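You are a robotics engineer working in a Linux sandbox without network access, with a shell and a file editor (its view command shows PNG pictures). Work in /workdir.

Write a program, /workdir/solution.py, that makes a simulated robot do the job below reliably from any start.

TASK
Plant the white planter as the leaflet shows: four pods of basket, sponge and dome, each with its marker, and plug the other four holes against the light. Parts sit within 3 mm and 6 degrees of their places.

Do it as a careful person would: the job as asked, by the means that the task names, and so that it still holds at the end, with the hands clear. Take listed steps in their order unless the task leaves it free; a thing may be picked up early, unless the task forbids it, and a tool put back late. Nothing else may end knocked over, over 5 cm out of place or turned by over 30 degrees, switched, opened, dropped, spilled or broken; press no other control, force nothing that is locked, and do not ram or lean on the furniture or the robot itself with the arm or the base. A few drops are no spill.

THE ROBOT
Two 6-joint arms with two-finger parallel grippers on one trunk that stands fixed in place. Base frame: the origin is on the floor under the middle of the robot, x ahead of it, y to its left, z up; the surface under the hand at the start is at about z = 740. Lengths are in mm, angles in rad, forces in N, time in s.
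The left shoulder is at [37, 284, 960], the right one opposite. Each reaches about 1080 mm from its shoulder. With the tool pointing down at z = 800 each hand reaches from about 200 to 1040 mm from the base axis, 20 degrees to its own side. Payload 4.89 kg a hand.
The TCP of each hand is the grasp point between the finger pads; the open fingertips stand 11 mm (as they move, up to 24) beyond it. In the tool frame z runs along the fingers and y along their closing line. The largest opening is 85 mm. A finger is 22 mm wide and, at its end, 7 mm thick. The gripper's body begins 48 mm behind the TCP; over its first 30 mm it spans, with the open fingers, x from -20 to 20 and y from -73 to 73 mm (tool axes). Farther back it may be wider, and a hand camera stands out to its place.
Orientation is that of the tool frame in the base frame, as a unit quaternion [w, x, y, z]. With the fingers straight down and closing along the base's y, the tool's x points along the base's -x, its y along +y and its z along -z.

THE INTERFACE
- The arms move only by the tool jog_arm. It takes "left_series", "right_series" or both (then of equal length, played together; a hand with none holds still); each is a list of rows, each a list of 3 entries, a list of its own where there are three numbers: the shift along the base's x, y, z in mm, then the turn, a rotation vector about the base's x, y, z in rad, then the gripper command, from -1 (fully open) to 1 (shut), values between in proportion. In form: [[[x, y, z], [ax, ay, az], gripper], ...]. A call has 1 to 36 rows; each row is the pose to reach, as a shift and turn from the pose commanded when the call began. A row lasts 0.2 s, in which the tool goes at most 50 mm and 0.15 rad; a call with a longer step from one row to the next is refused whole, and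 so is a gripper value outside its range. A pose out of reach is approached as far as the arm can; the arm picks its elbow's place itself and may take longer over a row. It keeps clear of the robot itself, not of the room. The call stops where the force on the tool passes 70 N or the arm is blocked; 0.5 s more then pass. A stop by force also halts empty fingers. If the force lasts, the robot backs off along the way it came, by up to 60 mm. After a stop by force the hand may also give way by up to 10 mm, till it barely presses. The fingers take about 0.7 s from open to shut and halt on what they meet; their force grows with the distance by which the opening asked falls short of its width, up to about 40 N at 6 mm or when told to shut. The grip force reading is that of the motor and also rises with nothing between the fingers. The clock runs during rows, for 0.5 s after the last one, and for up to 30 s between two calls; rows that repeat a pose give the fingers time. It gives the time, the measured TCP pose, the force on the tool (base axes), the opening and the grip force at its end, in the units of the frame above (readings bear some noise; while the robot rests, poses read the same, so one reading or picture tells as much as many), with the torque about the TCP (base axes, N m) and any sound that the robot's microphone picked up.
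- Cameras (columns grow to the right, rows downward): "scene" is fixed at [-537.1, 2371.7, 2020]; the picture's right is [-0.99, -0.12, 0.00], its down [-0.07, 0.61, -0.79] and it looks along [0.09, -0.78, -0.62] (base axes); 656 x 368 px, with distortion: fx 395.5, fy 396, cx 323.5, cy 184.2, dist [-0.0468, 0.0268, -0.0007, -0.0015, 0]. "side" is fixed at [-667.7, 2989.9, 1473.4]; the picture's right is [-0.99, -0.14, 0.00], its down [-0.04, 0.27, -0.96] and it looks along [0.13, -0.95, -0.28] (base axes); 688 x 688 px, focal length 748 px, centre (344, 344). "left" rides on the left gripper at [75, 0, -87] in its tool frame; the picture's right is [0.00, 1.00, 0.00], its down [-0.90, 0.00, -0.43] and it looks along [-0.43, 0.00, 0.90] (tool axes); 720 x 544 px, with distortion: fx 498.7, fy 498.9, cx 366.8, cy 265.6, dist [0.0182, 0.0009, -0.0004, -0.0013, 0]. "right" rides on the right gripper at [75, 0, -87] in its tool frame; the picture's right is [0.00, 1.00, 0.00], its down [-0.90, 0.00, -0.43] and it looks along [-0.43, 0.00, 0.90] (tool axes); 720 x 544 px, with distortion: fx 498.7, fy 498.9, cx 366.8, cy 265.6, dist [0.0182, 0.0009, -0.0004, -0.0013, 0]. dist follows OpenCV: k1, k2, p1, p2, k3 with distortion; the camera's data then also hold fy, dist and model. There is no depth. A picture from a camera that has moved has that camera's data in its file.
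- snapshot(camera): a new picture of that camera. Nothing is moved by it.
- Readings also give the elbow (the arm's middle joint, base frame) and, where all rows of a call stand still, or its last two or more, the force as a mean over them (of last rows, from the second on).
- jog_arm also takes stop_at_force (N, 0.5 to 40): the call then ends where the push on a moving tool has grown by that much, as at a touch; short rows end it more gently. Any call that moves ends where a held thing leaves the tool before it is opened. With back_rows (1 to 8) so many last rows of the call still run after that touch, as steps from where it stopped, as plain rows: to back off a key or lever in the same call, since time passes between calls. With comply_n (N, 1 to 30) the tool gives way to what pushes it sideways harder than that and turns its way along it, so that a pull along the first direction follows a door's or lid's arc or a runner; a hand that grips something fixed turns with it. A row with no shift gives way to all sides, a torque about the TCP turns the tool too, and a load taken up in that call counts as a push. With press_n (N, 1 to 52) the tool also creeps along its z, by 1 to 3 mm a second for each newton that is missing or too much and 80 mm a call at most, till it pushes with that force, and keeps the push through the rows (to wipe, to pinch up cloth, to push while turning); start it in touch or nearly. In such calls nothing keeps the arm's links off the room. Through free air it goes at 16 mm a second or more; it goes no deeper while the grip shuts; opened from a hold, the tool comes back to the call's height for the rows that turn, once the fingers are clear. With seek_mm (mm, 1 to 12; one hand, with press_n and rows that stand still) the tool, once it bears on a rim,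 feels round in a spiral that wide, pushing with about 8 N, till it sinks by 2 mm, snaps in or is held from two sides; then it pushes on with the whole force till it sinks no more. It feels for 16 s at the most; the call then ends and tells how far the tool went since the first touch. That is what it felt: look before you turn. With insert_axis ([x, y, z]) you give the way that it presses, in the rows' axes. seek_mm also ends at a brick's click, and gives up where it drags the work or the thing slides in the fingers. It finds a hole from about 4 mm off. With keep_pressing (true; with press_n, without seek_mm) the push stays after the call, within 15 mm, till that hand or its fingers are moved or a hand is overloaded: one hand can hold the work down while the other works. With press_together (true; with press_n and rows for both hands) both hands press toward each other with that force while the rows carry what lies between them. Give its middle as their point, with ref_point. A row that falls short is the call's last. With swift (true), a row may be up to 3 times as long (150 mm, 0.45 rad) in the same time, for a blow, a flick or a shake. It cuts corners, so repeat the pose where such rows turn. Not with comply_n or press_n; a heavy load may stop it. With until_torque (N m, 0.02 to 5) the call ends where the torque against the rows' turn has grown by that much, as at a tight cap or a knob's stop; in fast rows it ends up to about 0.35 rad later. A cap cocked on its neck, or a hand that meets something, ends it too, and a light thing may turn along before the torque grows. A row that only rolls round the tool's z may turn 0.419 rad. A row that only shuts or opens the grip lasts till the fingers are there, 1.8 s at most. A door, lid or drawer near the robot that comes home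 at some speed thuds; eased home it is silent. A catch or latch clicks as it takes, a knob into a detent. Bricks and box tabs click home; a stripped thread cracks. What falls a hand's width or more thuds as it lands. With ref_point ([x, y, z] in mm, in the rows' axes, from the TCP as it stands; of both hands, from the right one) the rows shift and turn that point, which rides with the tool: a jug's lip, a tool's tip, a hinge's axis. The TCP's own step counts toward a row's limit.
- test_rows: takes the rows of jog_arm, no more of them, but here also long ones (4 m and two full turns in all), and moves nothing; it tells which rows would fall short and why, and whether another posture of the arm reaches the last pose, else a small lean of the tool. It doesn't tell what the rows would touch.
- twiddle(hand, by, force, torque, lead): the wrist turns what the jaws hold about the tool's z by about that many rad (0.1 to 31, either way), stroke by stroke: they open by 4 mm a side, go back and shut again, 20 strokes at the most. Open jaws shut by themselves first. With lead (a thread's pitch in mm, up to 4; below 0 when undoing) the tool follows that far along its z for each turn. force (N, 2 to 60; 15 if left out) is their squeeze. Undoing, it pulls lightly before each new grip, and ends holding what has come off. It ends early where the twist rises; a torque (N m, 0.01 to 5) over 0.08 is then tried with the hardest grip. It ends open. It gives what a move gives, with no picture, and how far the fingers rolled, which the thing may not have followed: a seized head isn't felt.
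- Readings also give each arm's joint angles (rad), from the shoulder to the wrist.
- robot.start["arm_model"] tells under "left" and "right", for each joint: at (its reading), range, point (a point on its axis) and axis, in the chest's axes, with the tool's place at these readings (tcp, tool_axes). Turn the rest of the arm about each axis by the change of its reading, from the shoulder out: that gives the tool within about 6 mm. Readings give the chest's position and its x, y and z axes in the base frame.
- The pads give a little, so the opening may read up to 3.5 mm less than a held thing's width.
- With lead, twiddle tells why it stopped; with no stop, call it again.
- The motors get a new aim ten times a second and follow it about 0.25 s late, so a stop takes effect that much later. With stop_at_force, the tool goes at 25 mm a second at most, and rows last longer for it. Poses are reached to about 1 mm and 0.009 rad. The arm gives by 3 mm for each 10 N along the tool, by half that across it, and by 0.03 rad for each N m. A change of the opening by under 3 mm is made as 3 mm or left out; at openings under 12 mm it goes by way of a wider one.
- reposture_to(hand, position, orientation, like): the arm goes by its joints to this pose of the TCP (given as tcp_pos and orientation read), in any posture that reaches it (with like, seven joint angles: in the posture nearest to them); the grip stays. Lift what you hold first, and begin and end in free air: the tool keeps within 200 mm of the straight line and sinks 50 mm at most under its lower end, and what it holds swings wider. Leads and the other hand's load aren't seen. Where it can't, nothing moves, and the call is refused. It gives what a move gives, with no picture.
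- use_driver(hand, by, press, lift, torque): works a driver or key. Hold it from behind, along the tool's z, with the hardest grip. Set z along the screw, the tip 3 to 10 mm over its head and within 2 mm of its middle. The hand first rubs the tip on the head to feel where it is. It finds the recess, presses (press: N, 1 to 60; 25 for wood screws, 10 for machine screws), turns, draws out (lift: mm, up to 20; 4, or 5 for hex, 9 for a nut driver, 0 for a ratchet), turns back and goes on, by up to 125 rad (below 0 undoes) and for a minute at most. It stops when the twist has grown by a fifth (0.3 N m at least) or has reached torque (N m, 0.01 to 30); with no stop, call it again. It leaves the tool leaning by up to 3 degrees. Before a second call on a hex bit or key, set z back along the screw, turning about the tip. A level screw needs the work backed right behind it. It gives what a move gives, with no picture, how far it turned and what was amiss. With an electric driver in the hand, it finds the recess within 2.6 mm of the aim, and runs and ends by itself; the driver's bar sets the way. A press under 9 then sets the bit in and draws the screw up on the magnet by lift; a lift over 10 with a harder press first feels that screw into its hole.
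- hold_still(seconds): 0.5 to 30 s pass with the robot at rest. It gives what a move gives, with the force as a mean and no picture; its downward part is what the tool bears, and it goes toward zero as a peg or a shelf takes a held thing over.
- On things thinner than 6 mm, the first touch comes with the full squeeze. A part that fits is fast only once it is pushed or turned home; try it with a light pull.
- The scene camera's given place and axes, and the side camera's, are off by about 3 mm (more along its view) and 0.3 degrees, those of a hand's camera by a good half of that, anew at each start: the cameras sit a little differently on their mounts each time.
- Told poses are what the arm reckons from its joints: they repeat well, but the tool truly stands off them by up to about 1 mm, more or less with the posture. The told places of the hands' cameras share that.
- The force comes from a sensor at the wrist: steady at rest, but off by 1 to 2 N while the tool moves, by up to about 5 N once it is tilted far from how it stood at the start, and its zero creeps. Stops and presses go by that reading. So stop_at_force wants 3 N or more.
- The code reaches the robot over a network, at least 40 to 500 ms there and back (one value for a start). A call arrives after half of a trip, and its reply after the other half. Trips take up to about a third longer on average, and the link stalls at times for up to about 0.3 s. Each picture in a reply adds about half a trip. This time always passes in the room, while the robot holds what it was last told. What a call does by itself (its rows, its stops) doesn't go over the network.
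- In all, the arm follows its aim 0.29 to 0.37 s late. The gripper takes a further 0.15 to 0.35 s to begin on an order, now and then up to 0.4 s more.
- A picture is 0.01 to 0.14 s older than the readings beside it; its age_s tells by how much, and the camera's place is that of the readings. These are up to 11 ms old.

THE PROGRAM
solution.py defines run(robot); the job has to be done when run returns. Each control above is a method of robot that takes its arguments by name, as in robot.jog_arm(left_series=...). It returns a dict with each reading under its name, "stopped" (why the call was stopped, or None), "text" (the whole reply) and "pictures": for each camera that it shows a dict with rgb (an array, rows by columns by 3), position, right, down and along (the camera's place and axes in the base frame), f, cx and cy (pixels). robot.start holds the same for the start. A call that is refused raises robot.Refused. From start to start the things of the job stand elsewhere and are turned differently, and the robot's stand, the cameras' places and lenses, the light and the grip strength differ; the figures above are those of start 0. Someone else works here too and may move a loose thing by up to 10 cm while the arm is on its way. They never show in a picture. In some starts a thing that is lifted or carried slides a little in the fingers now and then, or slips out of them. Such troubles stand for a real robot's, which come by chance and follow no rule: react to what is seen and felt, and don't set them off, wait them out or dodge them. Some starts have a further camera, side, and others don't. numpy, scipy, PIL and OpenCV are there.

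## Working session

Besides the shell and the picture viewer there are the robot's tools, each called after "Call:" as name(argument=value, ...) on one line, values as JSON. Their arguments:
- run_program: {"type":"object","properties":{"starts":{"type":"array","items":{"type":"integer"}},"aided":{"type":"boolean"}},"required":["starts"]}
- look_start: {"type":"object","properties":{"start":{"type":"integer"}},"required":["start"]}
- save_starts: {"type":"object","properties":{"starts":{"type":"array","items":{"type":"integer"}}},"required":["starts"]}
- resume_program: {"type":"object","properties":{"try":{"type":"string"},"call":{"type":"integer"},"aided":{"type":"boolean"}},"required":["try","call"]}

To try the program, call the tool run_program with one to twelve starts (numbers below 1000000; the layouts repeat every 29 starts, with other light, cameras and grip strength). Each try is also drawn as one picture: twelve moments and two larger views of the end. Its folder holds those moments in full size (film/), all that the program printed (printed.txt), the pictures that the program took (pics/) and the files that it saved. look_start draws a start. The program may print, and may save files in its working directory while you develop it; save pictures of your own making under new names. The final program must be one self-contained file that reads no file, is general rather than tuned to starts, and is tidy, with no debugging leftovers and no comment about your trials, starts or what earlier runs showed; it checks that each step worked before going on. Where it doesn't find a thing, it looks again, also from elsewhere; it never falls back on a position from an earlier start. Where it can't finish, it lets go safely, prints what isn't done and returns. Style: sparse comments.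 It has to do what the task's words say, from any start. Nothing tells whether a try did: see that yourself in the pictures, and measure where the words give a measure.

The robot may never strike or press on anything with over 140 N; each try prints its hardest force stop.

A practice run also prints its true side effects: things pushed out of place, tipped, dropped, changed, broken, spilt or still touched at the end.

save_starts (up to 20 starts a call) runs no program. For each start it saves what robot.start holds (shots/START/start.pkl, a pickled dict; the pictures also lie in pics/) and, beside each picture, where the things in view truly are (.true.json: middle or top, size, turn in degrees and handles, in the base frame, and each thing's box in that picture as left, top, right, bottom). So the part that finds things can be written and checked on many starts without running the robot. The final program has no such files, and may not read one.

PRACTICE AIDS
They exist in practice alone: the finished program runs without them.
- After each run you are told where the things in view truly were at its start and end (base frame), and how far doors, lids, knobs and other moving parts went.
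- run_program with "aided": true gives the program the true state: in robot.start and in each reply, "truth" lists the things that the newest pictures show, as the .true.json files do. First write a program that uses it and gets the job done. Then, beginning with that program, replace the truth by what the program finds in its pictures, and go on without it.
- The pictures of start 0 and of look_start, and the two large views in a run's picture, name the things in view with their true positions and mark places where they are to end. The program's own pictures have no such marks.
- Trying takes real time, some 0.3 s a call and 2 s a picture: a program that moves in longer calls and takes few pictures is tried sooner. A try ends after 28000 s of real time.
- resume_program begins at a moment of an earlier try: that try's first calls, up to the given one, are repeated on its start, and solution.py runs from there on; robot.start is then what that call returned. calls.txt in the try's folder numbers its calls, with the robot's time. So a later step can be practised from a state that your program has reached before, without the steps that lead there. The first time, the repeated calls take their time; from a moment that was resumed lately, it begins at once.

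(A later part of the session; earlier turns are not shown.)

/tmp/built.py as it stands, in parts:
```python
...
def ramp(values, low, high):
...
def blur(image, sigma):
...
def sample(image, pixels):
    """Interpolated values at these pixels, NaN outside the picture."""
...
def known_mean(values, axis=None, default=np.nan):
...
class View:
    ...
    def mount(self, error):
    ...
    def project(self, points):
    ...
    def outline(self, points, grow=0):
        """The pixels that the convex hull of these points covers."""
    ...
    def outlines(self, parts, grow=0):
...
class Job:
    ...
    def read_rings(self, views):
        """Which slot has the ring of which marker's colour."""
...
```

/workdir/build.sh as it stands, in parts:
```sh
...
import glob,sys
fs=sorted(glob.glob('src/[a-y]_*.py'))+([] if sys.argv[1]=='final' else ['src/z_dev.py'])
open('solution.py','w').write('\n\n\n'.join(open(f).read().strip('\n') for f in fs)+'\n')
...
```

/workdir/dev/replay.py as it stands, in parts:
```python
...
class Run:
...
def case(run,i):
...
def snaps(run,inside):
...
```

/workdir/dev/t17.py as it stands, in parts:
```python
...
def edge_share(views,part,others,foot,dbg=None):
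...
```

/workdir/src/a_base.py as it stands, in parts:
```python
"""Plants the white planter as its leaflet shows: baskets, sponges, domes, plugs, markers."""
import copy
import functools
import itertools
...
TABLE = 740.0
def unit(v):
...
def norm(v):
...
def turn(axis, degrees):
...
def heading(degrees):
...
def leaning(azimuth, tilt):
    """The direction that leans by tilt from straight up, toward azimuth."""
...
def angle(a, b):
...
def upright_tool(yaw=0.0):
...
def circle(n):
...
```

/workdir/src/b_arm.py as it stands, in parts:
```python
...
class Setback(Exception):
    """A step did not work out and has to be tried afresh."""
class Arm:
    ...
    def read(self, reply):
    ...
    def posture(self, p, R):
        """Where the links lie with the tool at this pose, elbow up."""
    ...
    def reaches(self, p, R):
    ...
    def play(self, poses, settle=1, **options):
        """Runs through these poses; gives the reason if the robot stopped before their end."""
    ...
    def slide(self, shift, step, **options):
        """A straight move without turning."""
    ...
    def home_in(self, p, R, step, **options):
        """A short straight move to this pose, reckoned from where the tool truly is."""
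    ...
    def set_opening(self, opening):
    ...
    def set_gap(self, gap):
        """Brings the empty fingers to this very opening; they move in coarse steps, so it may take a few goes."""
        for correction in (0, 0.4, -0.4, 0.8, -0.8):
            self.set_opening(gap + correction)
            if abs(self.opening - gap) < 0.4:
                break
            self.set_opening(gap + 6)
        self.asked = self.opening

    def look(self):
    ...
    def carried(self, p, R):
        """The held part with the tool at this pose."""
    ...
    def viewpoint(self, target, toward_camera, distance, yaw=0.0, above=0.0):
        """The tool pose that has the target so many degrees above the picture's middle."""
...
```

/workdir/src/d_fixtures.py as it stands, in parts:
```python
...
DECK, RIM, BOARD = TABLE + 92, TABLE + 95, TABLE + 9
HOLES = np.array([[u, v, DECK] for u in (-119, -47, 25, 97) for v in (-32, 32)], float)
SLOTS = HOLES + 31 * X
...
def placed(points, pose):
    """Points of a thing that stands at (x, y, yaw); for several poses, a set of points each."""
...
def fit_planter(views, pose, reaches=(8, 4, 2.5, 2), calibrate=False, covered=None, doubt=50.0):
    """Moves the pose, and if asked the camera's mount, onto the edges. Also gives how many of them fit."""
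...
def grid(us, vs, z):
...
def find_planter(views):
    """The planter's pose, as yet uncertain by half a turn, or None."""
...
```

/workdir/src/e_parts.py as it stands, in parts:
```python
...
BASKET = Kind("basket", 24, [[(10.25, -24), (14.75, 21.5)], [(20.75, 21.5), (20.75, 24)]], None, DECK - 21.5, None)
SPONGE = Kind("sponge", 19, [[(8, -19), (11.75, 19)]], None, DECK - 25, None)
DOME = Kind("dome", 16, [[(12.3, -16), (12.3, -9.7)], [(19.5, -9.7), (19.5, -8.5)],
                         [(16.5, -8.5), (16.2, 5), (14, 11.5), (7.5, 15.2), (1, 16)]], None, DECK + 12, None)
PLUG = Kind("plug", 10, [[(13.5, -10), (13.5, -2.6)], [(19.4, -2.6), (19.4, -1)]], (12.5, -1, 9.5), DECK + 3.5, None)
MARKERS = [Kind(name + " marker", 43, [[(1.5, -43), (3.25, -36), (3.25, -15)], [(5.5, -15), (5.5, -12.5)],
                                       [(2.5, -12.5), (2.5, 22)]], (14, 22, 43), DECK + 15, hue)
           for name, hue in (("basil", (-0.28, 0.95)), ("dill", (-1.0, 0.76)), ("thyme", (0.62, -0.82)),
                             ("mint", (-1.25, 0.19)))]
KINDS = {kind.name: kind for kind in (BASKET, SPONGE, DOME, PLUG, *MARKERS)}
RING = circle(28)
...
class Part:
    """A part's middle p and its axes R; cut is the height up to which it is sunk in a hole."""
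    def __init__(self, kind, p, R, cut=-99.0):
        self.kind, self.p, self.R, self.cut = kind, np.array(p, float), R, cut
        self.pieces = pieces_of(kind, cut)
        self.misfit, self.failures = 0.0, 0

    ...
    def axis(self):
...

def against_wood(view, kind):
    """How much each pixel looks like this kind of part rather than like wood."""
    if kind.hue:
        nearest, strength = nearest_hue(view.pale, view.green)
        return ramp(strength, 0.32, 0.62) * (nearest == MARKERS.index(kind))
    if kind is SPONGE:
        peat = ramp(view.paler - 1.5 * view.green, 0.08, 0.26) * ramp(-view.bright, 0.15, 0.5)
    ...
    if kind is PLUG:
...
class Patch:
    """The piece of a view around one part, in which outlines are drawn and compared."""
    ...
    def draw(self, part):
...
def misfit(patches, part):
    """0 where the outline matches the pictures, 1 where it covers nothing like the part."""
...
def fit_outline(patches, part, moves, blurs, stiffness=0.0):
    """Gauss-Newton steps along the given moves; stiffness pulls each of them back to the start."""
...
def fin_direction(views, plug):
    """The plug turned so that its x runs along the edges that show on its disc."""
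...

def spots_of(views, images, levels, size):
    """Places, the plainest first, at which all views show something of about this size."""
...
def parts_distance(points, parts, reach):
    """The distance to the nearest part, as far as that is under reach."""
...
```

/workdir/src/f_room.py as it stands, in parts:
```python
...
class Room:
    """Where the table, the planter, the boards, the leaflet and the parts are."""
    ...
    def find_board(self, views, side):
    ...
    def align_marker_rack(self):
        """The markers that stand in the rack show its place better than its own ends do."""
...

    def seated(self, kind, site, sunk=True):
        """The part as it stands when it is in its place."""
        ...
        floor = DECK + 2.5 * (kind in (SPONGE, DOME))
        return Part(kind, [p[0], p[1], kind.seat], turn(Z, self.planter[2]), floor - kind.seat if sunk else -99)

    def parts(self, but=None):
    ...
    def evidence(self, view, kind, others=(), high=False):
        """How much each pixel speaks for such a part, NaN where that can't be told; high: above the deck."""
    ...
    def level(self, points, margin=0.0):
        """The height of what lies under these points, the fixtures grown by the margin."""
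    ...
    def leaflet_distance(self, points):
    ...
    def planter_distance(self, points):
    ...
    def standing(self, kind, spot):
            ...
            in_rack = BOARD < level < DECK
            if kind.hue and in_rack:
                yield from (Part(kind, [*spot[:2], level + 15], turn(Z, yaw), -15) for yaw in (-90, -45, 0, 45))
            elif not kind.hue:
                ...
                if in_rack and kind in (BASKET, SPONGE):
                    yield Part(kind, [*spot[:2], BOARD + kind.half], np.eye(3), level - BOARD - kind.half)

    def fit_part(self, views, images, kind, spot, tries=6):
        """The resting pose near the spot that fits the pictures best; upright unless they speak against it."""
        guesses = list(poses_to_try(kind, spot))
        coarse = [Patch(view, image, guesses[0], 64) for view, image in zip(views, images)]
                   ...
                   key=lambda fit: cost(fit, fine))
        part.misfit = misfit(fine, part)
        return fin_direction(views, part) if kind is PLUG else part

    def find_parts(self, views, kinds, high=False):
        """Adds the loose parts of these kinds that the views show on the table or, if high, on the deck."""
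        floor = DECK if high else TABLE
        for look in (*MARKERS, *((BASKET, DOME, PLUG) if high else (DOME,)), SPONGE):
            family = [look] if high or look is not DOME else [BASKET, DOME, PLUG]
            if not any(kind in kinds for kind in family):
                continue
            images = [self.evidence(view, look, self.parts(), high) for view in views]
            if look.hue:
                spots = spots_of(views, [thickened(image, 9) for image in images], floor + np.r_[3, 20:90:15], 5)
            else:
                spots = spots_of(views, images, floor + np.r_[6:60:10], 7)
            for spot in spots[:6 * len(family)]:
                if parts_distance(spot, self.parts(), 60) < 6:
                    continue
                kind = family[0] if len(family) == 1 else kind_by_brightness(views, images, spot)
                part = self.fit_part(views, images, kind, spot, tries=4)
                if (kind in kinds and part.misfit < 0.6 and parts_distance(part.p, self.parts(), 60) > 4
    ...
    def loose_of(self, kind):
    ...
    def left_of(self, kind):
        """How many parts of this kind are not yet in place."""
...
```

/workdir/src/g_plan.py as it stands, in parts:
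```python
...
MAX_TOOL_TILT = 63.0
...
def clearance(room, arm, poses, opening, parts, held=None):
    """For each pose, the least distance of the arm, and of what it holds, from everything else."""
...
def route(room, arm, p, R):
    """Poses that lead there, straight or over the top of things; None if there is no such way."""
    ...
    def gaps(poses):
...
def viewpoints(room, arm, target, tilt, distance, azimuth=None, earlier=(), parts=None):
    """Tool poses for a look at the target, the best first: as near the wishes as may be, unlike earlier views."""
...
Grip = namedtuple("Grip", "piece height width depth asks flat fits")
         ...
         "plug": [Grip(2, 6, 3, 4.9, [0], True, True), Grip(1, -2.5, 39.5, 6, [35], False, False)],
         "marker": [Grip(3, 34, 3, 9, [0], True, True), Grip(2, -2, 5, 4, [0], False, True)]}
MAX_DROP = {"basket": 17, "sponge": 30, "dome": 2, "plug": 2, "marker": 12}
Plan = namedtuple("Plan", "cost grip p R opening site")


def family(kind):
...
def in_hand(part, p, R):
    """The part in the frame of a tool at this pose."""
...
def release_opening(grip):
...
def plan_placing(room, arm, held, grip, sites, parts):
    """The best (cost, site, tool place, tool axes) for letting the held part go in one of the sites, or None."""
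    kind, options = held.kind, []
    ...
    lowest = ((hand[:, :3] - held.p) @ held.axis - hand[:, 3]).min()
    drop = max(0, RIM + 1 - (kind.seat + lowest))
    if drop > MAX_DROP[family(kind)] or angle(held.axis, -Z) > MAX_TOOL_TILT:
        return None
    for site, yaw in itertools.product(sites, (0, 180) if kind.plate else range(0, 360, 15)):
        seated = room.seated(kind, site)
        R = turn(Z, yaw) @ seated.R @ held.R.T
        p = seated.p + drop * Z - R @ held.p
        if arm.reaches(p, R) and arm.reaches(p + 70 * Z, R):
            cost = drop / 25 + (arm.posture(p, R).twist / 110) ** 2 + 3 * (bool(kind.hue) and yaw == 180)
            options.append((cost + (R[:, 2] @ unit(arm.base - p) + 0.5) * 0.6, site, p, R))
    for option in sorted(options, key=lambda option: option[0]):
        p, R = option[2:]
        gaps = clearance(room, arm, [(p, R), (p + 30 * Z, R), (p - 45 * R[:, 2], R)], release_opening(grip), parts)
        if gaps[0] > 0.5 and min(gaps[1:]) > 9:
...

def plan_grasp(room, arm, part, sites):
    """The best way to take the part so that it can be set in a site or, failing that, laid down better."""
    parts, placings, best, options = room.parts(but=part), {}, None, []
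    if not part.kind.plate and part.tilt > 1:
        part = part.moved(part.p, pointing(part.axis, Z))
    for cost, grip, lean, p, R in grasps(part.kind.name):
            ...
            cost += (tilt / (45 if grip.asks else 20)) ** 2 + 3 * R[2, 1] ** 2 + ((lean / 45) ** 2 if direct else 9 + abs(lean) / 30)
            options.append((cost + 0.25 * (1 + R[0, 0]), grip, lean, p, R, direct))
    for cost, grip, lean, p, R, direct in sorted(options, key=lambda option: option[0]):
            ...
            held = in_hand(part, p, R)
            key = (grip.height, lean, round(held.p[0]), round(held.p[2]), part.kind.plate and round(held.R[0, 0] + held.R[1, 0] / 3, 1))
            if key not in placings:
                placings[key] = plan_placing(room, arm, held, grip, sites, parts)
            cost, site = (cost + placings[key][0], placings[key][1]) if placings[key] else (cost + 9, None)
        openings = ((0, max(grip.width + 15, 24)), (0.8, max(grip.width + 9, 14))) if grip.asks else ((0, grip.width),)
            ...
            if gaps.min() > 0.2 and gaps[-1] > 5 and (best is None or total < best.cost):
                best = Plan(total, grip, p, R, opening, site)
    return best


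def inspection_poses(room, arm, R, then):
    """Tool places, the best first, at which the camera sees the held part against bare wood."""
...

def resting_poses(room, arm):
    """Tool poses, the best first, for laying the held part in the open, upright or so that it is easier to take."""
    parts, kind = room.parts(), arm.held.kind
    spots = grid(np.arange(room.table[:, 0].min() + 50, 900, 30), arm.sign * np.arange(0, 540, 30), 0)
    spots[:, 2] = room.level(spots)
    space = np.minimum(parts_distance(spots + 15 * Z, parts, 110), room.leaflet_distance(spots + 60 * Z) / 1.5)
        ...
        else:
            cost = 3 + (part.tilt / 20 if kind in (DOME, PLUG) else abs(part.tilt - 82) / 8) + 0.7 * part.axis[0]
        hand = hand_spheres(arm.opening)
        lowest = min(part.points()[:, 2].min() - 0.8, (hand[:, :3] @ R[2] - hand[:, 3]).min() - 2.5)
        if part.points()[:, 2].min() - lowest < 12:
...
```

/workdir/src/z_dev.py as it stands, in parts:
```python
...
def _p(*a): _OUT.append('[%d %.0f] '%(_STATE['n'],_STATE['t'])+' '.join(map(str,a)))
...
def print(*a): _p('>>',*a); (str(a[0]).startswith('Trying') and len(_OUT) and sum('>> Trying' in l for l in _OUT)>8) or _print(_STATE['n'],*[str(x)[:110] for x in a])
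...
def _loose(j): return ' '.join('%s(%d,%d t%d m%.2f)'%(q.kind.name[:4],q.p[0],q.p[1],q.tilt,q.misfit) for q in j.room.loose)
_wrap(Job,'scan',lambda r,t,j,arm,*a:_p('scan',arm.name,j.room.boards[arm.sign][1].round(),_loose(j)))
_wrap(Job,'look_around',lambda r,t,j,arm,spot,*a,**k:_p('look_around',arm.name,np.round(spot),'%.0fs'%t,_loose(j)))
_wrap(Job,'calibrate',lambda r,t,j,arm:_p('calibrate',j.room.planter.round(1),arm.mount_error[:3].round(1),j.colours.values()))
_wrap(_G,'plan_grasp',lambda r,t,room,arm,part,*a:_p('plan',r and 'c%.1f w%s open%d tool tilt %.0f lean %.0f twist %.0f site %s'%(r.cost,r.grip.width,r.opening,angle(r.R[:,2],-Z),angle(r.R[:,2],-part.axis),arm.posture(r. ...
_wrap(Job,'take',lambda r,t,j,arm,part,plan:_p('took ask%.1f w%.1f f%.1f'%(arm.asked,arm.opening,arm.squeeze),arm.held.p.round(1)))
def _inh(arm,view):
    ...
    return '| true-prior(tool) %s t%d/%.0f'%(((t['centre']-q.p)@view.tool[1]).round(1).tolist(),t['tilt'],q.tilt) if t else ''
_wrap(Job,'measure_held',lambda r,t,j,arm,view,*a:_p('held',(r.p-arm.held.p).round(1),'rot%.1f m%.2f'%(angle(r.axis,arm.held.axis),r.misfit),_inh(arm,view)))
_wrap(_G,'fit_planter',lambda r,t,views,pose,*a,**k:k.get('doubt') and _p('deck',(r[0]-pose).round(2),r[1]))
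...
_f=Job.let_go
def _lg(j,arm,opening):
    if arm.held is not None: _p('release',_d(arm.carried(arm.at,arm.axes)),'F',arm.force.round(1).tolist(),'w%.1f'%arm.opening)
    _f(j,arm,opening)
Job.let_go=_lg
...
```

```bash
cd /workdir; cat > src/h_job.py <<'E'
# ---------------------------------------------------------------- the job

class Job:
    def __init__(self, robot):
        self.left, self.right = Arm(robot, "left"), Arm(robot, "right")
        self.arm, self.room, self.colours = self.left, None, {}
        self.attempts, self.unconfirmed = [], set()
        self.spot, self.planter_in_doubt = None, False

    # -------- moving and looking

    def use(self, arm):
        if arm is not self.arm:
            self.park()
        self.arm = arm

    def use_nearer(self, spot):
        self.use(self.left if spot[1] > self.room.planter[1] else self.right)

    def park(self):
        if norm(self.arm.p - self.arm.rest) > 20:
            self.go([(self.arm.rest, upright_tool())])

    def go(self, poses):
        """Moves to the first of these poses that there is a free way to."""
        for p, R in itertools.islice(poses, 12):
            way = route(self.room, self.arm, p, R)
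            if way:
                self.check(self.arm.play(way, settle=2))
                return p, R
        raise Setback("there is no free way for the arm")

    def check(self, stopped=None):
        arm = self.arm
        if arm.held is not None and not arm.grips():
            name, self.spot, arm.held = arm.held.kind.name, arm.carried(arm.at, arm.axes).p, None
            raise Setback(f"the {name} slipped out of the fingers")
        if stopped:
            raise Setback(f"the arm stopped: {stopped}")

    def view(self, target, tilt, distance, **wishes):
        arm = self.arm
        if clearance(self.room, arm, [(arm.p, arm.R)], 85, self.room.parts())[0] > 5:
            arm.asked = 85.0
        self.go(viewpoints(self.room, arm, np.array(target, float), tilt, distance, **wishes))
        arm.set_opening(85.0)
        return arm.look()

    def views(self, count, target, tilt, distance, parts):
        """Looks at the target from so many sides."""
        views = []
        for _ in range(count):
            views.append(self.view(target, tilt, distance, earlier=views, parts=parts))
        return views

    # -------- finding things

    def overview(self, arm, y):
        """Two looks from high above, for which nothing about the table need be known."""
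        views = []
        for x, tilt, distance in ((490, 5, 600), (780, 22, 640)):
            pose = arm.viewpoint(np.array([x, y, TABLE]), leaning(180, tilt), distance, above=8)
            arm.play(arm.way(arm.p, arm.R, *pose))
            views.append(arm.look())
        arm.play(arm.way(arm.p, arm.R, arm.rest, upright_tool()))
        return views

    def survey(self, shift):
        views = self.overview(self.right, shift - 280) + self.overview(self.left, 230 - shift)
        pose = find_planter(views)
        if pose is None:
            raise Setback("the planter was not found")
        self.room = Room(views, pose)
        for arm in (self.right, self.left):
            self.use(arm)
            self.calibrate()
            for view in views:
                view.mount(view.arm.mount_error)
            self.scan([view for view in views if view.arm is arm])

    def calibrate(self):
        """Fixes the planter's pose, and how the camera sits on the hand, from three sides."""
        room = self.room
        views = [self.view(room.deck_middle(), tilt, distance, azimuth=180 + side * self.arm.sign)
                 for side, tilt, distance in ((80, 18, 300), (0, 5, 280), (-80, 18, 300))]
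        pose = max((fit_planter(views, room.planter + [0, 0, flip]) for flip in (0, 180)), key=lambda fit: fit[1])[0]
        room.planter, count = fit_planter(views, pose, (4, 2.5, 2, 2), calibrate=True)
        if count < 200:
            raise Setback("the planter's holes were not found")
        self.colours = read_rings(views, room.planter)

    def scan(self, views):
        """Finds the board and the loose parts on the side of the arm at work."""
        room, side = self.room, self.arm.sign
        x, y, _ = room.boards[side][1]
        views = views + [self.view((x, y - 20 * side, TABLE + 20), tilt, 470, azimuth=180 + turned * side)
                         for turned, tilt in ((70, 24), (0, 22), (-70, 16))]
        room.find_board(views, side)
        room.find_parts(views, KINDS.values())
        room.align_marker_rack()

    def find_planter_again(self):
        room = self.room
        views = [self.view(room.deck_middle(), 15, 440, azimuth=azimuth) for azimuth in (140, 220)]
        pose = find_planter(views)
        if pose is not None:
            pose[2] += 180 * round((room.planter[2] - pose[2]) / 180)
            room.planter = pose
            room.refit_planter(views, (8, 4, 2.5, 2), doubt=20)

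    def look_around(self, spot, distance=340):
        """Brings what is known of the loose parts around the spot up to date."""
        room = self.room
        spot = np.array([spot[0], spot[1], room.level(np.array(spot))])
        views = self.views(3, spot, 24, distance, ())
        room.forget_moved(views)
        room.find_parts(views, room.missing())
        if room.planter_distance(spot + (DECK - spot[2]) * Z) < 100:
            room.find_parts(views, room.missing(), high=True)

    def search(self, kind, start):
        """Looks over the deck and the whole table, from the start outward, till such a part turns up."""
        room = self.room
        (near, right, _), (far, left, _) = room.table.min(axis=0), room.table.max(axis=0)
        spots = grid(np.arange(near + 90, min(far, 1000), 190), np.arange(right + 130, min(left, 700), 190), TABLE)
        spots = [spot for spot in spots if room.leaflet_distance(spot + 20 * Z) > 20 and room.level(spot, 20) < DECK]
        spots += list(placed(grid([-70, 70], [0], DECK), room.planter))
        spots += list(placed(np.vstack([grid([-90, 90], [-115, 115], TABLE), grid([-195, 195], [0], TABLE)]),
                             room.planter))
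        for spot in sorted(spots, key=lambda spot: norm((spot - start)[:2])):
            with contextlib.suppress(Setback):
                self.use_nearer(spot)
                self.look_around(spot, 300)
            if room.loose_of(kind):
                return

    def examine(self, part):
        """The part's pose from close by."""
        room, views, images = self.room, [], []
        others = room.parts(but=part)
        for _ in range(3):
            views.append(self.view(part.p, 45, 200, earlier=views, parts=others))
            images.append(room.evidence(views[-1], part.kind, others, room.on_deck(part)))
            if len(views) > 1:
                found = room.fit_part(views, images, part.kind, part.p)
                if found.misfit < 0.25:
                    break
        room.loose.remove(part)
        if found.misfit > 0.45:
            raise Setback(f"the {part.kind.name} is no longer where it was")
        room.loose.append(found)
        return found

    # -------- taking a part

    def take(self, part, plan):
        arm, room, grip, R = self.arm, self.room, plan.grip, plan.R
        wedged = not grip.asks
        if wedged:
            arm.set_gap(plan.opening)
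        else:
            arm.set_opening(plan.opening)
        self.go([(plan.p - 40 * R[:, 2], R)])
        view = arm.look()
        patch = [Patch(view, room.evidence(view, part.kind, room.parts(but=part), room.on_deck(part)), part, 128)]
        seen = fit_outline(patch, part, np.eye(6)[:2], (2, 1.2, 0.8, 0.8), stiffness=1.0)
        if misfit(patch, seen) > 0.7 or norm(seen.p - part.p) > 5:
            raise Setback(f"the {part.kind.name} is no longer where it was")

        p = plan.p + seen.p - part.p
        self.check(arm.home_in(p - 20 * R[:, 2], R, 8))
        if arm.home_in(p, R, 2 if wedged else 3.5, stop_at_force=8 if wedged else 5):
            if norm(arm.at - p) > 6:
                raise Setback(f"the fingers met something on the way to the {part.kind.name}")
            arm.slide(0.4 * Z, 1)
        for ask in grip.asks:
            arm.set_opening(ask)
            if arm.squeeze > 1:
                break
        if not arm.grips() or abs(arm.opening - grip.width) > 7:
            raise Setback(f"the {part.kind.name} was not gripped")
        room.loose.remove(part)
        arm.held = in_hand(seen, arm.at, arm.axes)
        arm.held.p[1] = -grip.height * arm.held.axis[1]
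        self.check(arm.play([(arm.p + rise * Z, arm.R) for rise in np.cumsum([1, 2, 3, 4, 5, 6, 8, 10, 10, 6])]))

    def measure_held(self, view, grip):
        """Where the part now sits between the fingers; if it slides, it slides downward."""
        room, (at, axes) = self.room, view.tool
        part = self.arm.carried(at, axes)
        image = room.evidence(view, part.kind, room.parts())
        if part.kind.hue:
            image = np.maximum(image, ramp(np.hypot(view.paler, view.green), 0.18, 0.36))
        patch, swing = [Patch(view, image, part, 160)], axes[:, 1] / 25
        moves = np.array([[*Z, 0, 0, 0], [*np.cross(axes[:, 1], Z), 0, 0, 0], [*axes[:, 1], 0, 0, 0],
                          [*np.cross(swing, -grip.height * part.axis), *swing]])
        found = fit_outline(patch, part, moves, (2.5, 2, 2, 1.2, 0.8, 0.6),
                            stiffness=np.array([0.05, 20, 3, 2 if part.kind.hue else 10]))
        slid = norm(found.p - part.p) > 2.5 or angle(found.axis, part.axis) > 2
        return in_hand(found if slid and misfit(patch, found) < misfit(patch, part) - 0.02 else part, at, axes)

    # -------- putting it down

    def let_go(self, opening):
        arm = self.arm
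        arm.held = None
        arm.set_opening(opening)
        arm.slide(-45 * arm.R[:, 2], 12)

    def lower(self, kind, p, R, entry):
        """Lowers the held part into its hole, feeling for it if need be; tells whether it went in."""
        arm = self.arm
        self.check(arm.home_in(p + (entry + 2) * Z, R, 6, settle=2))
        arm.home_in(p - 1.5 * bool(kind.plate) * Z, R, np.clip(entry / 10, 1.5, 4), stop_at_force=4)
        self.check()
        if arm.at[2] - p[2] < (2.5 if kind is PLUG else 0.4 * entry):
            return True
        if not kind.plate:
            return False
        felt = arm.play([(arm.p, arm.R)], settle=2, press_n=8, seek_mm=4, insert_axis=[0, 0, -1])
        self.check()
        return "sank" in (felt or "") and arm.at[2] - p[2] < 12

    def insert(self, grip, sites):
        """Sets the held part in one of the sites; False if that can't be done with this grip."""
        arm, room, kind = self.arm, self.room, self.arm.held.kind
        for _ in range(3):
            placing = plan_placing(room, arm, arm.held, grip, sites, room.parts())
            if placing:
                self.go(inspection_poses(room, arm, placing.p, placing.R))
                arm.held = self.measure_held(arm.look(), grip)
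                placing = plan_placing(room, arm, arm.held, grip, sites, room.parts())
            if not placing:
                return False
            _, site, p, R = placing
            entry = RIM + kind.half - arm.carried(p, R).p[2]
            self.go([(p + (entry + 20) * Z, R)])

            before = room.seated(kind, site).p
            self.planter_in_doubt = True
            if room.refit_planter([arm.look()], (4, 2.5, 2), doubt=1) < 20:
                raise Setback("the planter is no longer where it was")
            p = p + room.seated(kind, site).p - before
            if self.lower(kind, p, R, entry):
                self.planter_in_doubt = False
                if kind.plate and not grip.flat:
                    room.loose.append(room.seated(kind, site))
                else:
                    room.set.add((kind.name, site))
                self.let_go(release_opening(grip))
                return True
            self.check(arm.slide((p[2] + entry + 20 - arm.p[2]) * Z, 8))
        raise Setback(f"the {kind.name} did not go into its hole")

    def lay_down(self):
        """Puts the held part on a free spot, from where it can be taken afresh."""
        arm, room = self.arm, self.room
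        p, R = self.go((p + 25 * Z, R) for p, R in resting_poses(room, arm, len(self.attempts)))
        arm.home_in(p - 26 * Z, R, 3, stop_at_force=4)
        room.loose.append(arm.carried(arm.at, arm.axes))
        self.let_go(arm.opening + 14)

    def free_hand(self):
        arm = self.arm
        if arm.held is not None and arm.grips():
            self.lay_down()
        elif clearance(self.room, arm, [(arm.p, arm.R)], arm.opening, self.room.parts())[0] < 15:
            self.let_go(min(max(arm.asked, arm.opening + 10), 85))
        arm.held = None

    def recover(self):
        """Empties the hand and looks at what may have changed."""
        self.free_hand()
        spot, self.spot = self.spot, None
        if self.planter_in_doubt:
            self.planter_in_doubt = False
            self.find_planter_again()
        if spot is not None:
            self.look_around(spot)

    # -------- the steps

    def tries_on(self, part):
        return sum(kind is part.kind and norm(spot - part.p) < 25 for kind, spot in self.attempts)

    def bring(self, kind, sites):
        room = self.room
        part = min(room.loose_of(kind),
                   key=lambda part: 3 * self.tries_on(part) - 8 * room.on_deck(part) + part.tilt / 60 + part.p[0] / 1000)
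        tries, self.spot = self.tries_on(part), part.p
        self.attempts.append((kind, part.p))
        self.use_nearer(part.p if tries < 2 or tries % 2 or abs(part.p[1]) > 280 else 2 * room.deck_middle() - part.p)
        part = self.examine(part)
        site = room.site_of(part, sites)
        if site is None:
            plan = plan_grasp(room, self.arm, part, sites, tries)
            if plan is None:
                raise Setback(f"there is no way to take the {kind.name}")
            self.take(part, plan)
            if plan.site is None or not self.insert(plan.grip, sites):
                self.lay_down()
        else:
            room.loose.remove(part)
            room.set.add((kind.name, site))
        self.spot = None

    def fill(self, kind, sites):
        room, troubled, searches = self.room, False, 0
        for _ in range(2 * len(sites) + 10):
            empty = [site for site in sites if (kind.name, site) not in room.set]
            if not empty:
                break
            try:
                last_seen = room.deck_middle() if self.spot is None else self.spot
                if troubled:
                    self.recover()
                troubled = False
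                if room.loose_of(kind):
                    self.bring(kind, empty)
                elif searches < 2:
                    self.search(kind, last_seen)
                    searches += not room.loose_of(kind)
            except Setback as setback:
                print("Trying again:", setback)
                troubled = True
        with contextlib.suppress(Setback):
            self.free_hand()

    def inspect(self, kinds):
        """Checks the parts that are set; those found out of place count as loose again. Tells whether there are any."""
        room, amiss = self.room, False
        views = [self.view(room.deck_middle(), 38, 340, azimuth=azimuth) for azimuth in (135, 225)]
        room.refit_planter(views, (4, 2.5, 2), doubt=1)
        for name, site in sorted(room.set):
            kind, seat = KINDS[name], room.seated(KINDS[name], site).p * [1, 1, 0] + DECK * Z
            if kind not in kinds or room.in_place(views, kind, site):
                continue
            others = [part for part in room.parts() if norm((part.p - seat)[:2]) > 5]
            if room.in_place(self.views(2, seat, 20 if kind is SPONGE else 42, 200, others), kind, site):
                continue
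            room.set.remove((name, site))
            known = len(room.loose_of(kind))
            try:
                self.look_around(seat, 240)
            finally:
                if len(room.loose_of(kind)) == known:
                    room.set.add((name, site))
                    self.unconfirmed.add((name, site))
            amiss |= (name, site) not in room.set
        return amiss

    def sites(self, kind):
        """The places for this kind of part."""
        if kind.hue:
            return [self.colours[kind.name]]
        return [site for site in range(8) if (site in self.colours.values()) != (kind is PLUG)]

    def step(self, kinds, checked):
        for _ in range(3):
            for kind in kinds:
                under = {SPONGE.name: BASKET, DOME.name: SPONGE}.get(kind.name)
                self.fill(kind, [site for site in self.sites(kind) if not under or (under.name, site) in self.room.set])
            try:
                if not self.inspect(checked):
                    return
            except Setback as setback:
                print("Looking again:", setback)
            kinds = checked

    def plant(self):
        for shift in (0, 110, 200):
            try:
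                self.survey(shift)
                break
            except Setback as setback:
                print("Looking again:", setback)
                self.colours = {}
                self.park_blindly()
        if not self.colours:
            print("Not done: nothing is planted, as the planter was not made out")
            return
        for kind in (BASKET, SPONGE, DOME, PLUG):
            self.step([kind], [kind])
        self.step(MARKERS, [DOME, PLUG, *MARKERS])
        self.finish()

    def park_blindly(self):
        arm = self.arm
        arm.slide(max(arm.rest[2] - arm.p[2], 0) * Z, 30)
        arm.play(arm.way(arm.p, arm.R, arm.rest, upright_tool()))

    def finish(self):
        try:
            self.park()
        except Setback:
            self.park_blindly()
        for kind in KINDS.values():
            for site in self.sites(kind):
                if (kind.name, site) not in self.room.set:
                    print(f"Not done: the {kind.name} at hole {site + 1}")
                elif (kind.name, site) in self.unconfirmed:
                    print(f"Set but not confirmed: the {kind.name} at hole {site + 1}")


def run(robot):
    Job(robot).plant()
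E
python - <<'E'
def sub(f,a,b,n=1):
    s=open(f).read(); assert a in s,(f,a); open(f,'w').write(s.replace(a,b) if n==0 else s.replace(a,b,n))
sub('src/a_base.py','import copy\n','import contextlib\nimport copy\n')
f='src/b_arm.py'
sub(f,'''        for correction in (0, 0.4, -0.4, 0.8, -0.8):
            self.set_opening(gap + correction)
            if abs(self.opening - gap) < 0.4:
                break
            self.set_opening(gap + 6)
        self.asked = self.opening
''','''        for i, detour in enumerate((85, 85, 22.5, 50.3, 0, 85, 41.6, 15.2, 62.4, 85)):
            self.set_opening(detour)
            self.set_opening(gap - 0.3 + 0.15 * (i % 3))
            if -0.4 - 0.1 * max(i - 4, 0) < self.opening - gap < 0.4:
                break
        self.asked = self.opening

    def grips(self):
        return self.squeeze > 0.35 and (self.asked > 0 or self.opening > 1.2)
''')
f='src/d_fixtures.py'
f='src/e_parts.py'
sub(f,"self.misfit, self.failures = 0.0, 0","self.misfit = 0.0")
sub(f,'''def against_wood(view, kind):''','''def read_rings(views, planter):
    """Which slot has the ring of which marker's colour."""
    points = placed(np.vstack([slot + 6.7 * RING for slot in SLOTS]), planter)
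    samples = np.array([[sample(view.seen(image), view.project(points)) for image in (view.pale, view.green)]
                        for view in views])
    colours = known_mean(samples.reshape(len(views), 2, len(SLOTS), -1), (0, 3), 0).T
    ringed = np.argsort(-np.linalg.norm(colours - np.median(colours, axis=0), axis=1))[:4]
    hues = unit([marker.hue for marker in MARKERS])
    order = max(itertools.permutations(ringed), key=lambda slots: (unit(colours[list(slots)]) * hues).sum())
    return {marker.name: int(slot) for marker, slot in zip(MARKERS, order)}


def against_wood(view, kind):''')
sub(f,'''def spots_of(views''','''def edge_share(views, part, others, play, foot=None):
    """The share of the part's outline, beyond the foot, that shows as an edge, the part being off by play at most."""
    steps = np.arange(-3.6, 3.7, 0.4)
    shifts = play * np.vstack([np.zeros(3), 0.5 * circle(6), circle(12)])
    hits = []
    for view in views:
        mask = view.outlines([part]).astype(np.float32)
        border = (mask > cv2.erode(mask, np.ones((3, 3)))) & (True if foot is None else ~view.outline(foot))
        outward = -unit(np.dstack(np.gradient(blur(mask, 1.5)))[border][:, ::-1])
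        scale = view.focal[0] / norm(part.p - view.at)
        lines = np.argwhere(border)[:, None, ::-1] + outward[:, None] * steps[:, None] * scale
        hidden = view.outlines([other for other in others if norm(other.p - view.at) < norm(part.p - view.at)], grow=2)
        if len(lines):
            slope = np.linalg.norm([np.gradient(sample(view.seen(image, hidden), lines), steps, axis=1)
                                    for image in (view.light, view.pale, view.green)], axis=0)
            expected = outward @ (view.project(part.p + shifts) - view.project(part.p)).T / scale
            found = (abs(steps[slope.argmax(axis=1), None] - expected) < 1.1) & (slope.max(axis=1) > 0.04)[:, None]
            hits += list(found[np.isfinite(slope).all(axis=1)])
    return np.mean(hits, axis=0).max() if len(hits) > 40 else 0.0


def peat_tint(views, mouth):
    """How much browner than a basket's flange the inside of its mouth is."""
    colours = []
    for points in (mouth + 17.5 * RING, np.vstack([mouth - 4 * Z + radius * RING for radius in (3, 5, 7)])):
        red, green, blue = np.log(2 + known_mean(np.array(
            [[sample(view.seen(view.rgb[..., i]), view.project(points)) for i in range(3)] for view in views]), (0, 2)))
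        colours.append(red - blue - 1.5 * (2 * green - red - blue))
    return colours[1] - colours[0]


def spots_of(views''')
f='src/f_room.py'
sub(f,'''    def seated(self, kind, site, sunk=True):''','''    def deck_middle(self):
        return np.array([*self.planter[:2], DECK])

    def refit_planter(self, views, reaches, doubt):
        """Corrects the planter's pose; gives how many of its edges fit."""
        covered = [view.outlines(self.parts() + ([view.arm.carried(*view.tool)] if view.arm.held else []), grow=5)
                   for view in views]
        pose, count = fit_planter(views, self.planter, reaches, covered=covered, doubt=doubt)
        if count >= 20:
            self.planter = pose
        return count

    def on_deck(self, part):
        return bool(self.level(part.p) == DECK and part.p[2] > DECK - 30)

    def seated(self, kind, site):''')
sub(f,"floor - kind.seat if sunk else -99)\n",'''floor - kind.seat)

    def site_of(self, part, sites):
        """The one of the sites in which the part already sits as it should, or None."""
        for site in sites:
            seated = self.seated(part.kind, site)
            askew = angle(part.R[:, 0], seated.R[:, 0]) if part.kind.plate else 0
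            if norm(part.p - seated.p) < 2.8 and part.tilt < 5 and min(askew, 180 - askew) < 4:
                return site
        return None

    def in_place(self, views, kind, site):
        """Whether the views show such a part in the site."""
        part = self.seated(kind, site)
        mouth = np.array([*part.p[:2], DECK + 2.5])
        if kind is SPONGE:
            self._dbg = round(peat_tint(views, mouth), 2)
            return peat_tint(views, mouth) > 0.2 and self.in_place(views, BASKET, site)
        others = [other for other in self.parts() if norm((other.p - part.p)[:2]) > 5]
        foot = mouth + 23.5 * RING if kind is DOME else mouth + 10 * RING if kind.hue else None
        share = edge_share(views, part, others, 1.5 if foot is None else 2.4, foot)
        self._dbg = round(share, 2)
        return share > (0.5 if kind.hue else 0.75 if kind is DOME else 0.65)
''')
sub(f,'''            if kind.hue and in_rack:
''','''            if kind.hue and level > BOARD:
''')
sub(f,'''                    yield Part(kind, [*spot[:2], BOARD + kind.half], np.eye(3), level - BOARD - kind.half)
''','''                    yield Part(kind, [*spot[:2], BOARD + kind.half], np.eye(3), level - BOARD - kind.half)
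        for site in range(len(HOLES) * (kind is not SPONGE)):
            if norm((self.seated(kind, site).p - spot)[:2]) < 10:
                yield self.seated(kind, site)
''')
sub(f,'''        part.misfit = misfit(fine, part)
        return fin_direction(views, part) if kind is PLUG else part
''','''        part.misfit = misfit(fine, part)
        hovering = (part.points()[:, 2] - self.level(part.points())).min()
        if abs(hovering) < 2 and part.cut == -99:
            part.p[2] -= hovering
        if kind.hue and part.R[1, 0] > 0:
            part.R = part.R @ turn(Z, 180)
        return fin_direction(views, part) if kind is PLUG else part

    def forget_moved(self, views):
        """Drops the loose parts at whose places the views show none."""
        for part in list(self.loose):
            showing = [view for view in views if np.isfinite(sample(view.seen(view.light), view.project(part.p)))]
            patches = [Patch(view, self.evidence(view, part.kind, self.parts(but=part), self.on_deck(part)), part, 96)
                       for view in showing]
            if sum(patch.draw(part).sum() * patch.mm ** 2 for patch in patches) > 300 and misfit(patches, part) > 0.5:
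                self.loose.remove(part)

    def missing(self):
        return [kind for kind in KINDS.values() if len(self.loose_of(kind)) < self.left_of(kind)]
''')
sub(f,'''            for spot in spots[:6 * len(family)]:
                if parts_distance(spot, self.parts(), 60) < 6:
                    continue
''','''            for spot in spots[:6 * len(family)]:
                if parts_distance(spot, self.parts(), 60) < 6 or high and self.level(spot) < DECK:
                    continue
''')
f='src/g_plan.py'
sub(f,'Grip(2, -2, 5, 4, [0], False, True)','Grip(2, 8, 5, 4, [0], False, True)')
sub(f,'"marker": 12}','"marker": 16}')
sub(f,'''Plan = namedtuple("Plan", "cost grip p R opening site")
''','''Plan = namedtuple("Plan", "cost grip p R opening site")
Placing = namedtuple("Placing", "cost site p R")
''')
sub(f,'''    """The best (cost, site, tool place, tool axes) for letting the held part go in one of the sites, or None."""''','''    """The best tool pose for letting the held part go in one of the sites, or None."""''')
sub(f,'''    drop = max(0, RIM + 1 - (kind.seat + lowest))
    if drop > MAX_DROP[family(kind)] or angle(held.axis, -Z) > MAX_TOOL_TILT:
        return None
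    for site, yaw in itertools.product(sites, (0, 180) if kind.plate else range(0, 360, 15)):
        seated = room.seated(kind, site)
        R = turn(Z, yaw) @ seated.R @ held.R.T
        p = seated.p + drop * Z - R @ held.p
        if arm.reaches(p, R) and arm.reaches(p + 70 * Z, R):
            cost = drop / 25 + (arm.posture(p, R).twist / 110) ** 2 + 3 * (bool(kind.hue) and yaw == 180)
            options.append((cost + (R[:, 2] @ unit(arm.base - p) + 0.5) * 0.6, site, p, R))
    for option in sorted(options, key=lambda option: option[0]):
        p, R = option[2:]
''','''    least = max(0, RIM + 1 - (kind.seat + lowest))
    drops = np.arange(least, MAX_DROP[family(kind)] + 0.1, 5 if kind.hue and not grip.flat else 99)
    if angle(held.axis, -Z) > MAX_TOOL_TILT:
        return None
    for site, yaw, drop in itertools.product(sites, (0, 180) if grip.flat else range(0, 360, 15), drops):
        seated = room.seated(kind, site)
        R = turn(Z, yaw) @ seated.R @ held.R.T
        p = seated.p + drop * Z - R @ held.p
        if arm.reaches(p, R) and arm.reaches(p + 70 * Z, R):
            cost = drop / (8 if kind.hue else 25) + (arm.posture(p, R).twist / 110) ** 2
            cost += 3 * (bool(kind.hue) and grip.flat and yaw == 180) + (R[:, 2] @ unit(arm.base - p) + 0.5) * 0.6
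            options.append(Placing(cost, site, p, R))
    for option in sorted(options, key=lambda option: option.cost):
        p, R = option.p, option.R
''')
sub(f,'def plan_grasp(room, arm, part, sites):','def plan_grasp(room, arm, part, sites, tries):')
sub(f,'''    if not part.kind.plate and part.tilt > 1:
''','''    whim = np.random.default_rng(tries).normal(size=3) * min(tries, 3) / 2
    if not part.kind.plate and part.tilt > 1:
''')
sub(f,"options.append((cost + 0.25 * (1 + R[0, 0]), grip, lean, p, R, direct))","options.append((cost + 0.25 * (1 + R[0, 0]) + whim @ (R[:, 0] + R[:, 2]), grip, lean, p, R, direct))")
sub(f,'''            key = (grip.height, lean, round(held.p[0]), round(held.p[2]), part.kind.plate and round(held.R[0, 0] + held.R[1, 0] / 3, 1))
''','''            key = (grip.height, lean, round(held.p[0]), round(held.p[2]), grip.flat and held.R[0, 0] > 0)
''')
sub(f,"cost, site = (cost + placings[key][0], placings[key][1])","cost, site = (cost + placings[key].cost, placings[key].site)")
sub(f,'''                best = Plan(total, grip, p, R, opening, site)
''','''                touch = 1.5 * (grip.width == 5 and gaps[0] < 2)
                best = Plan(total, grip, p - touch * Z, R, opening, site)
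''')
sub(f,'def inspection_poses(room, arm, R, then):','def inspection_poses(room, arm, then, R):')
sub(f,'def resting_poses(room, arm):','def resting_poses(room, arm, attempt):')
sub(f,'''    spots = grid(np.arange(room.table[:, 0].min() + 50, 900, 30), arm.sign * np.arange(0, 540, 30), 0)
''','''    near, wall, _ = room.table.min(axis=0)
    spots = grid(np.arange(near + 70, room.planter[0] + 130, 25), arm.sign * np.arange(0, 520, 25), 0)
    spots = spots[spots[:, 1] > wall + 190]
''')
sub(f,'''            cost = 3 + (part.tilt / 20 if kind in (DOME, PLUG) else abs(part.tilt - 82) / 8) + 0.7 * part.axis[0]
''','''            cost = 3 + (part.tilt / 20 if kind in (DOME, PLUG) else abs(part.tilt - 82) / 8)
            cost += angle(part.axis * [1, 1, 0], heading(arm.sign * (95, 50, -70)[attempt % 3])) / 35
''')
f='src/z_dev.py'
s=open(f).read()
s=s.replace("lambda r,t,j,arm,*a:_p('scan',arm.name,j.room.boards[arm.sign][1].round()","lambda r,t,j,*a:_p('scan',j.arm.name,j.room.boards[j.arm.sign][1].round()")
s=s.replace("lambda r,t,j,arm,spot,*a,**k:_p('look_around',arm.name,","lambda r,t,j,spot,*a,**k:_p('look_around',j.arm.name,")
s=s.replace("lambda r,t,j,arm:_p('calibrate',j.room.planter.round(1),arm.mount_error","lambda r,t,j:_p('calibrate',j.room.planter.round(1),j.arm.mount_error")
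s=s.replace("lambda r,t,j,arm,part,plan:_p('took ask%.1f w%.1f f%.1f'%(arm.asked,arm.opening,arm.squeeze),arm.held.p.round(1))","lambda r,t,j,part,plan:_p('took ask%.1f w%.1f f%.1f'%(j.arm.asked,j.arm.opening,j.arm.squeeze),j.arm.held.p.round(1))")
s=s.replace("lambda r,t,j,arm,view,*a:_p('held',(r.p-arm.held.p).round(1),'rot%.1f m%.2f'%(angle(r.axis,arm.held.axis),r.misfit),_inh(arm,view))","lambda r,t,j,view,*a:_p('held',(r.p-j.arm.held.p).round(1),'rot%.1f'%(angle(r.axis,j.arm.held.axis)),_inh(j.arm,view))")
s=s.replace("def _lg(j,arm,opening):\n","def _lg(j,opening):\n    arm=j.arm\n").replace("_f(j,arm,opening)","_f(j,opening)")
open(f,'w').write(s)
E
./build.sh; cd dev; cat > t18.py <<'E'
from replay import *
for name in sys.argv[1:]:
    run=Run(name); I=snaps(run,'inspect')
    for st,(a,b) in enumerate(zip(I[::2],I[1::2])):
        j,arm,v=case(run,a); j,arm,w=case(run,b); V=[v,w]; room=j.room
        print(room.refit_planter(V,(4,2.5,2),1),end=' ')
        if st<2: print('tint',[round(peat_tint(V,room.seated(BASKET,s).p*[1,1,0]+834.5*Z),2) for s in j.colours.values()],end=' ')
        out=[]
        for n,site in sorted(room.set):
            if family(KINDS[n]) in [['basket'],['sponge'],['dome'],['plug'],['marker','dome','plug']][st]: out.append((n[:4],bool(room.in_place(V,KINDS[n],site)),float(room._dbg)))
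        print(out)
E
python t18.py 022_start0 022_start1
```

```text
1786 solution.py
370 tint [np.float64(0.02), np.float64(0.02), np.float64(0.04), np.float64(0.02)] [('bask', True, 0.86), ('bask', True, 0.92), ('bask', True, 0.95), ('bask', True, 0.99)]
378 tint [np.float64(0.5), np.float64(0.49), np.float64(0.52), np.float64(0.52)] [('spon', True, 0.88), ('spon', True, 0.91), ('spon', True, 0.99), ('spon', True, 0.98)]
405 [('dome', False, 0.61), ('dome', True, 1.0), ('dome', True, 0.88), ('dome', True, 0.93)]
314 [('plug', True, 0.78), ('plug', True, 0.87), ('plug', True, 0.88), ('plug', True, 0.79)]
177 [('basi', True, 0.82), ('dill', False, 0.47), ('dome', False, 0.55), ('dome', True, 0.95), ('dome', True, 0.77), ('dome', True, 0.93), ('mint', True, 0.68), ('plug', True, 0.79), ('plug', True, 0.89), ('plug', True, 0.86), ('plug', True, 0.78), ('thym', True, 0.91)]
378 tint [np.float64(0.04), np.float64(0.03), np.float64(0.09), np.float64(0.02)] [('bask', True, 0.92), ('bask', True, 0.99), ('bask', True, 0.97), ('bask', True, 0.99)]
402 tint [np.float64(0.49), np.float64(0.5), np.float64(0.6), np.float64(0.02)] [('spon', True, 0.96), ('spon', True, 0.99), ('spon', True, 0.98)]
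407 [('dome', False, 0.68), ('dome', True, 0.98), ('dome', True, 0.76), ('dome', True, 0.89)]
281 [('plug', True, 0.78), ('plug', True, 0.87), ('plug', True, 0.87), ('plug', True, 0.84)]
160 [('basi', True, 0.81), ('dill', True, 0.56), ('dome', True, 0.79), ('dome', True, 0.94), ('dome', True, 0.76), ('dome', True, 0.83), ('mint', True, 0.68), ('plug', True, 0.8), ('plug', True, 0.86), ('plug', True, 0.88), ('plug', True, 0.86), ('thym', True, 0.91)]
```

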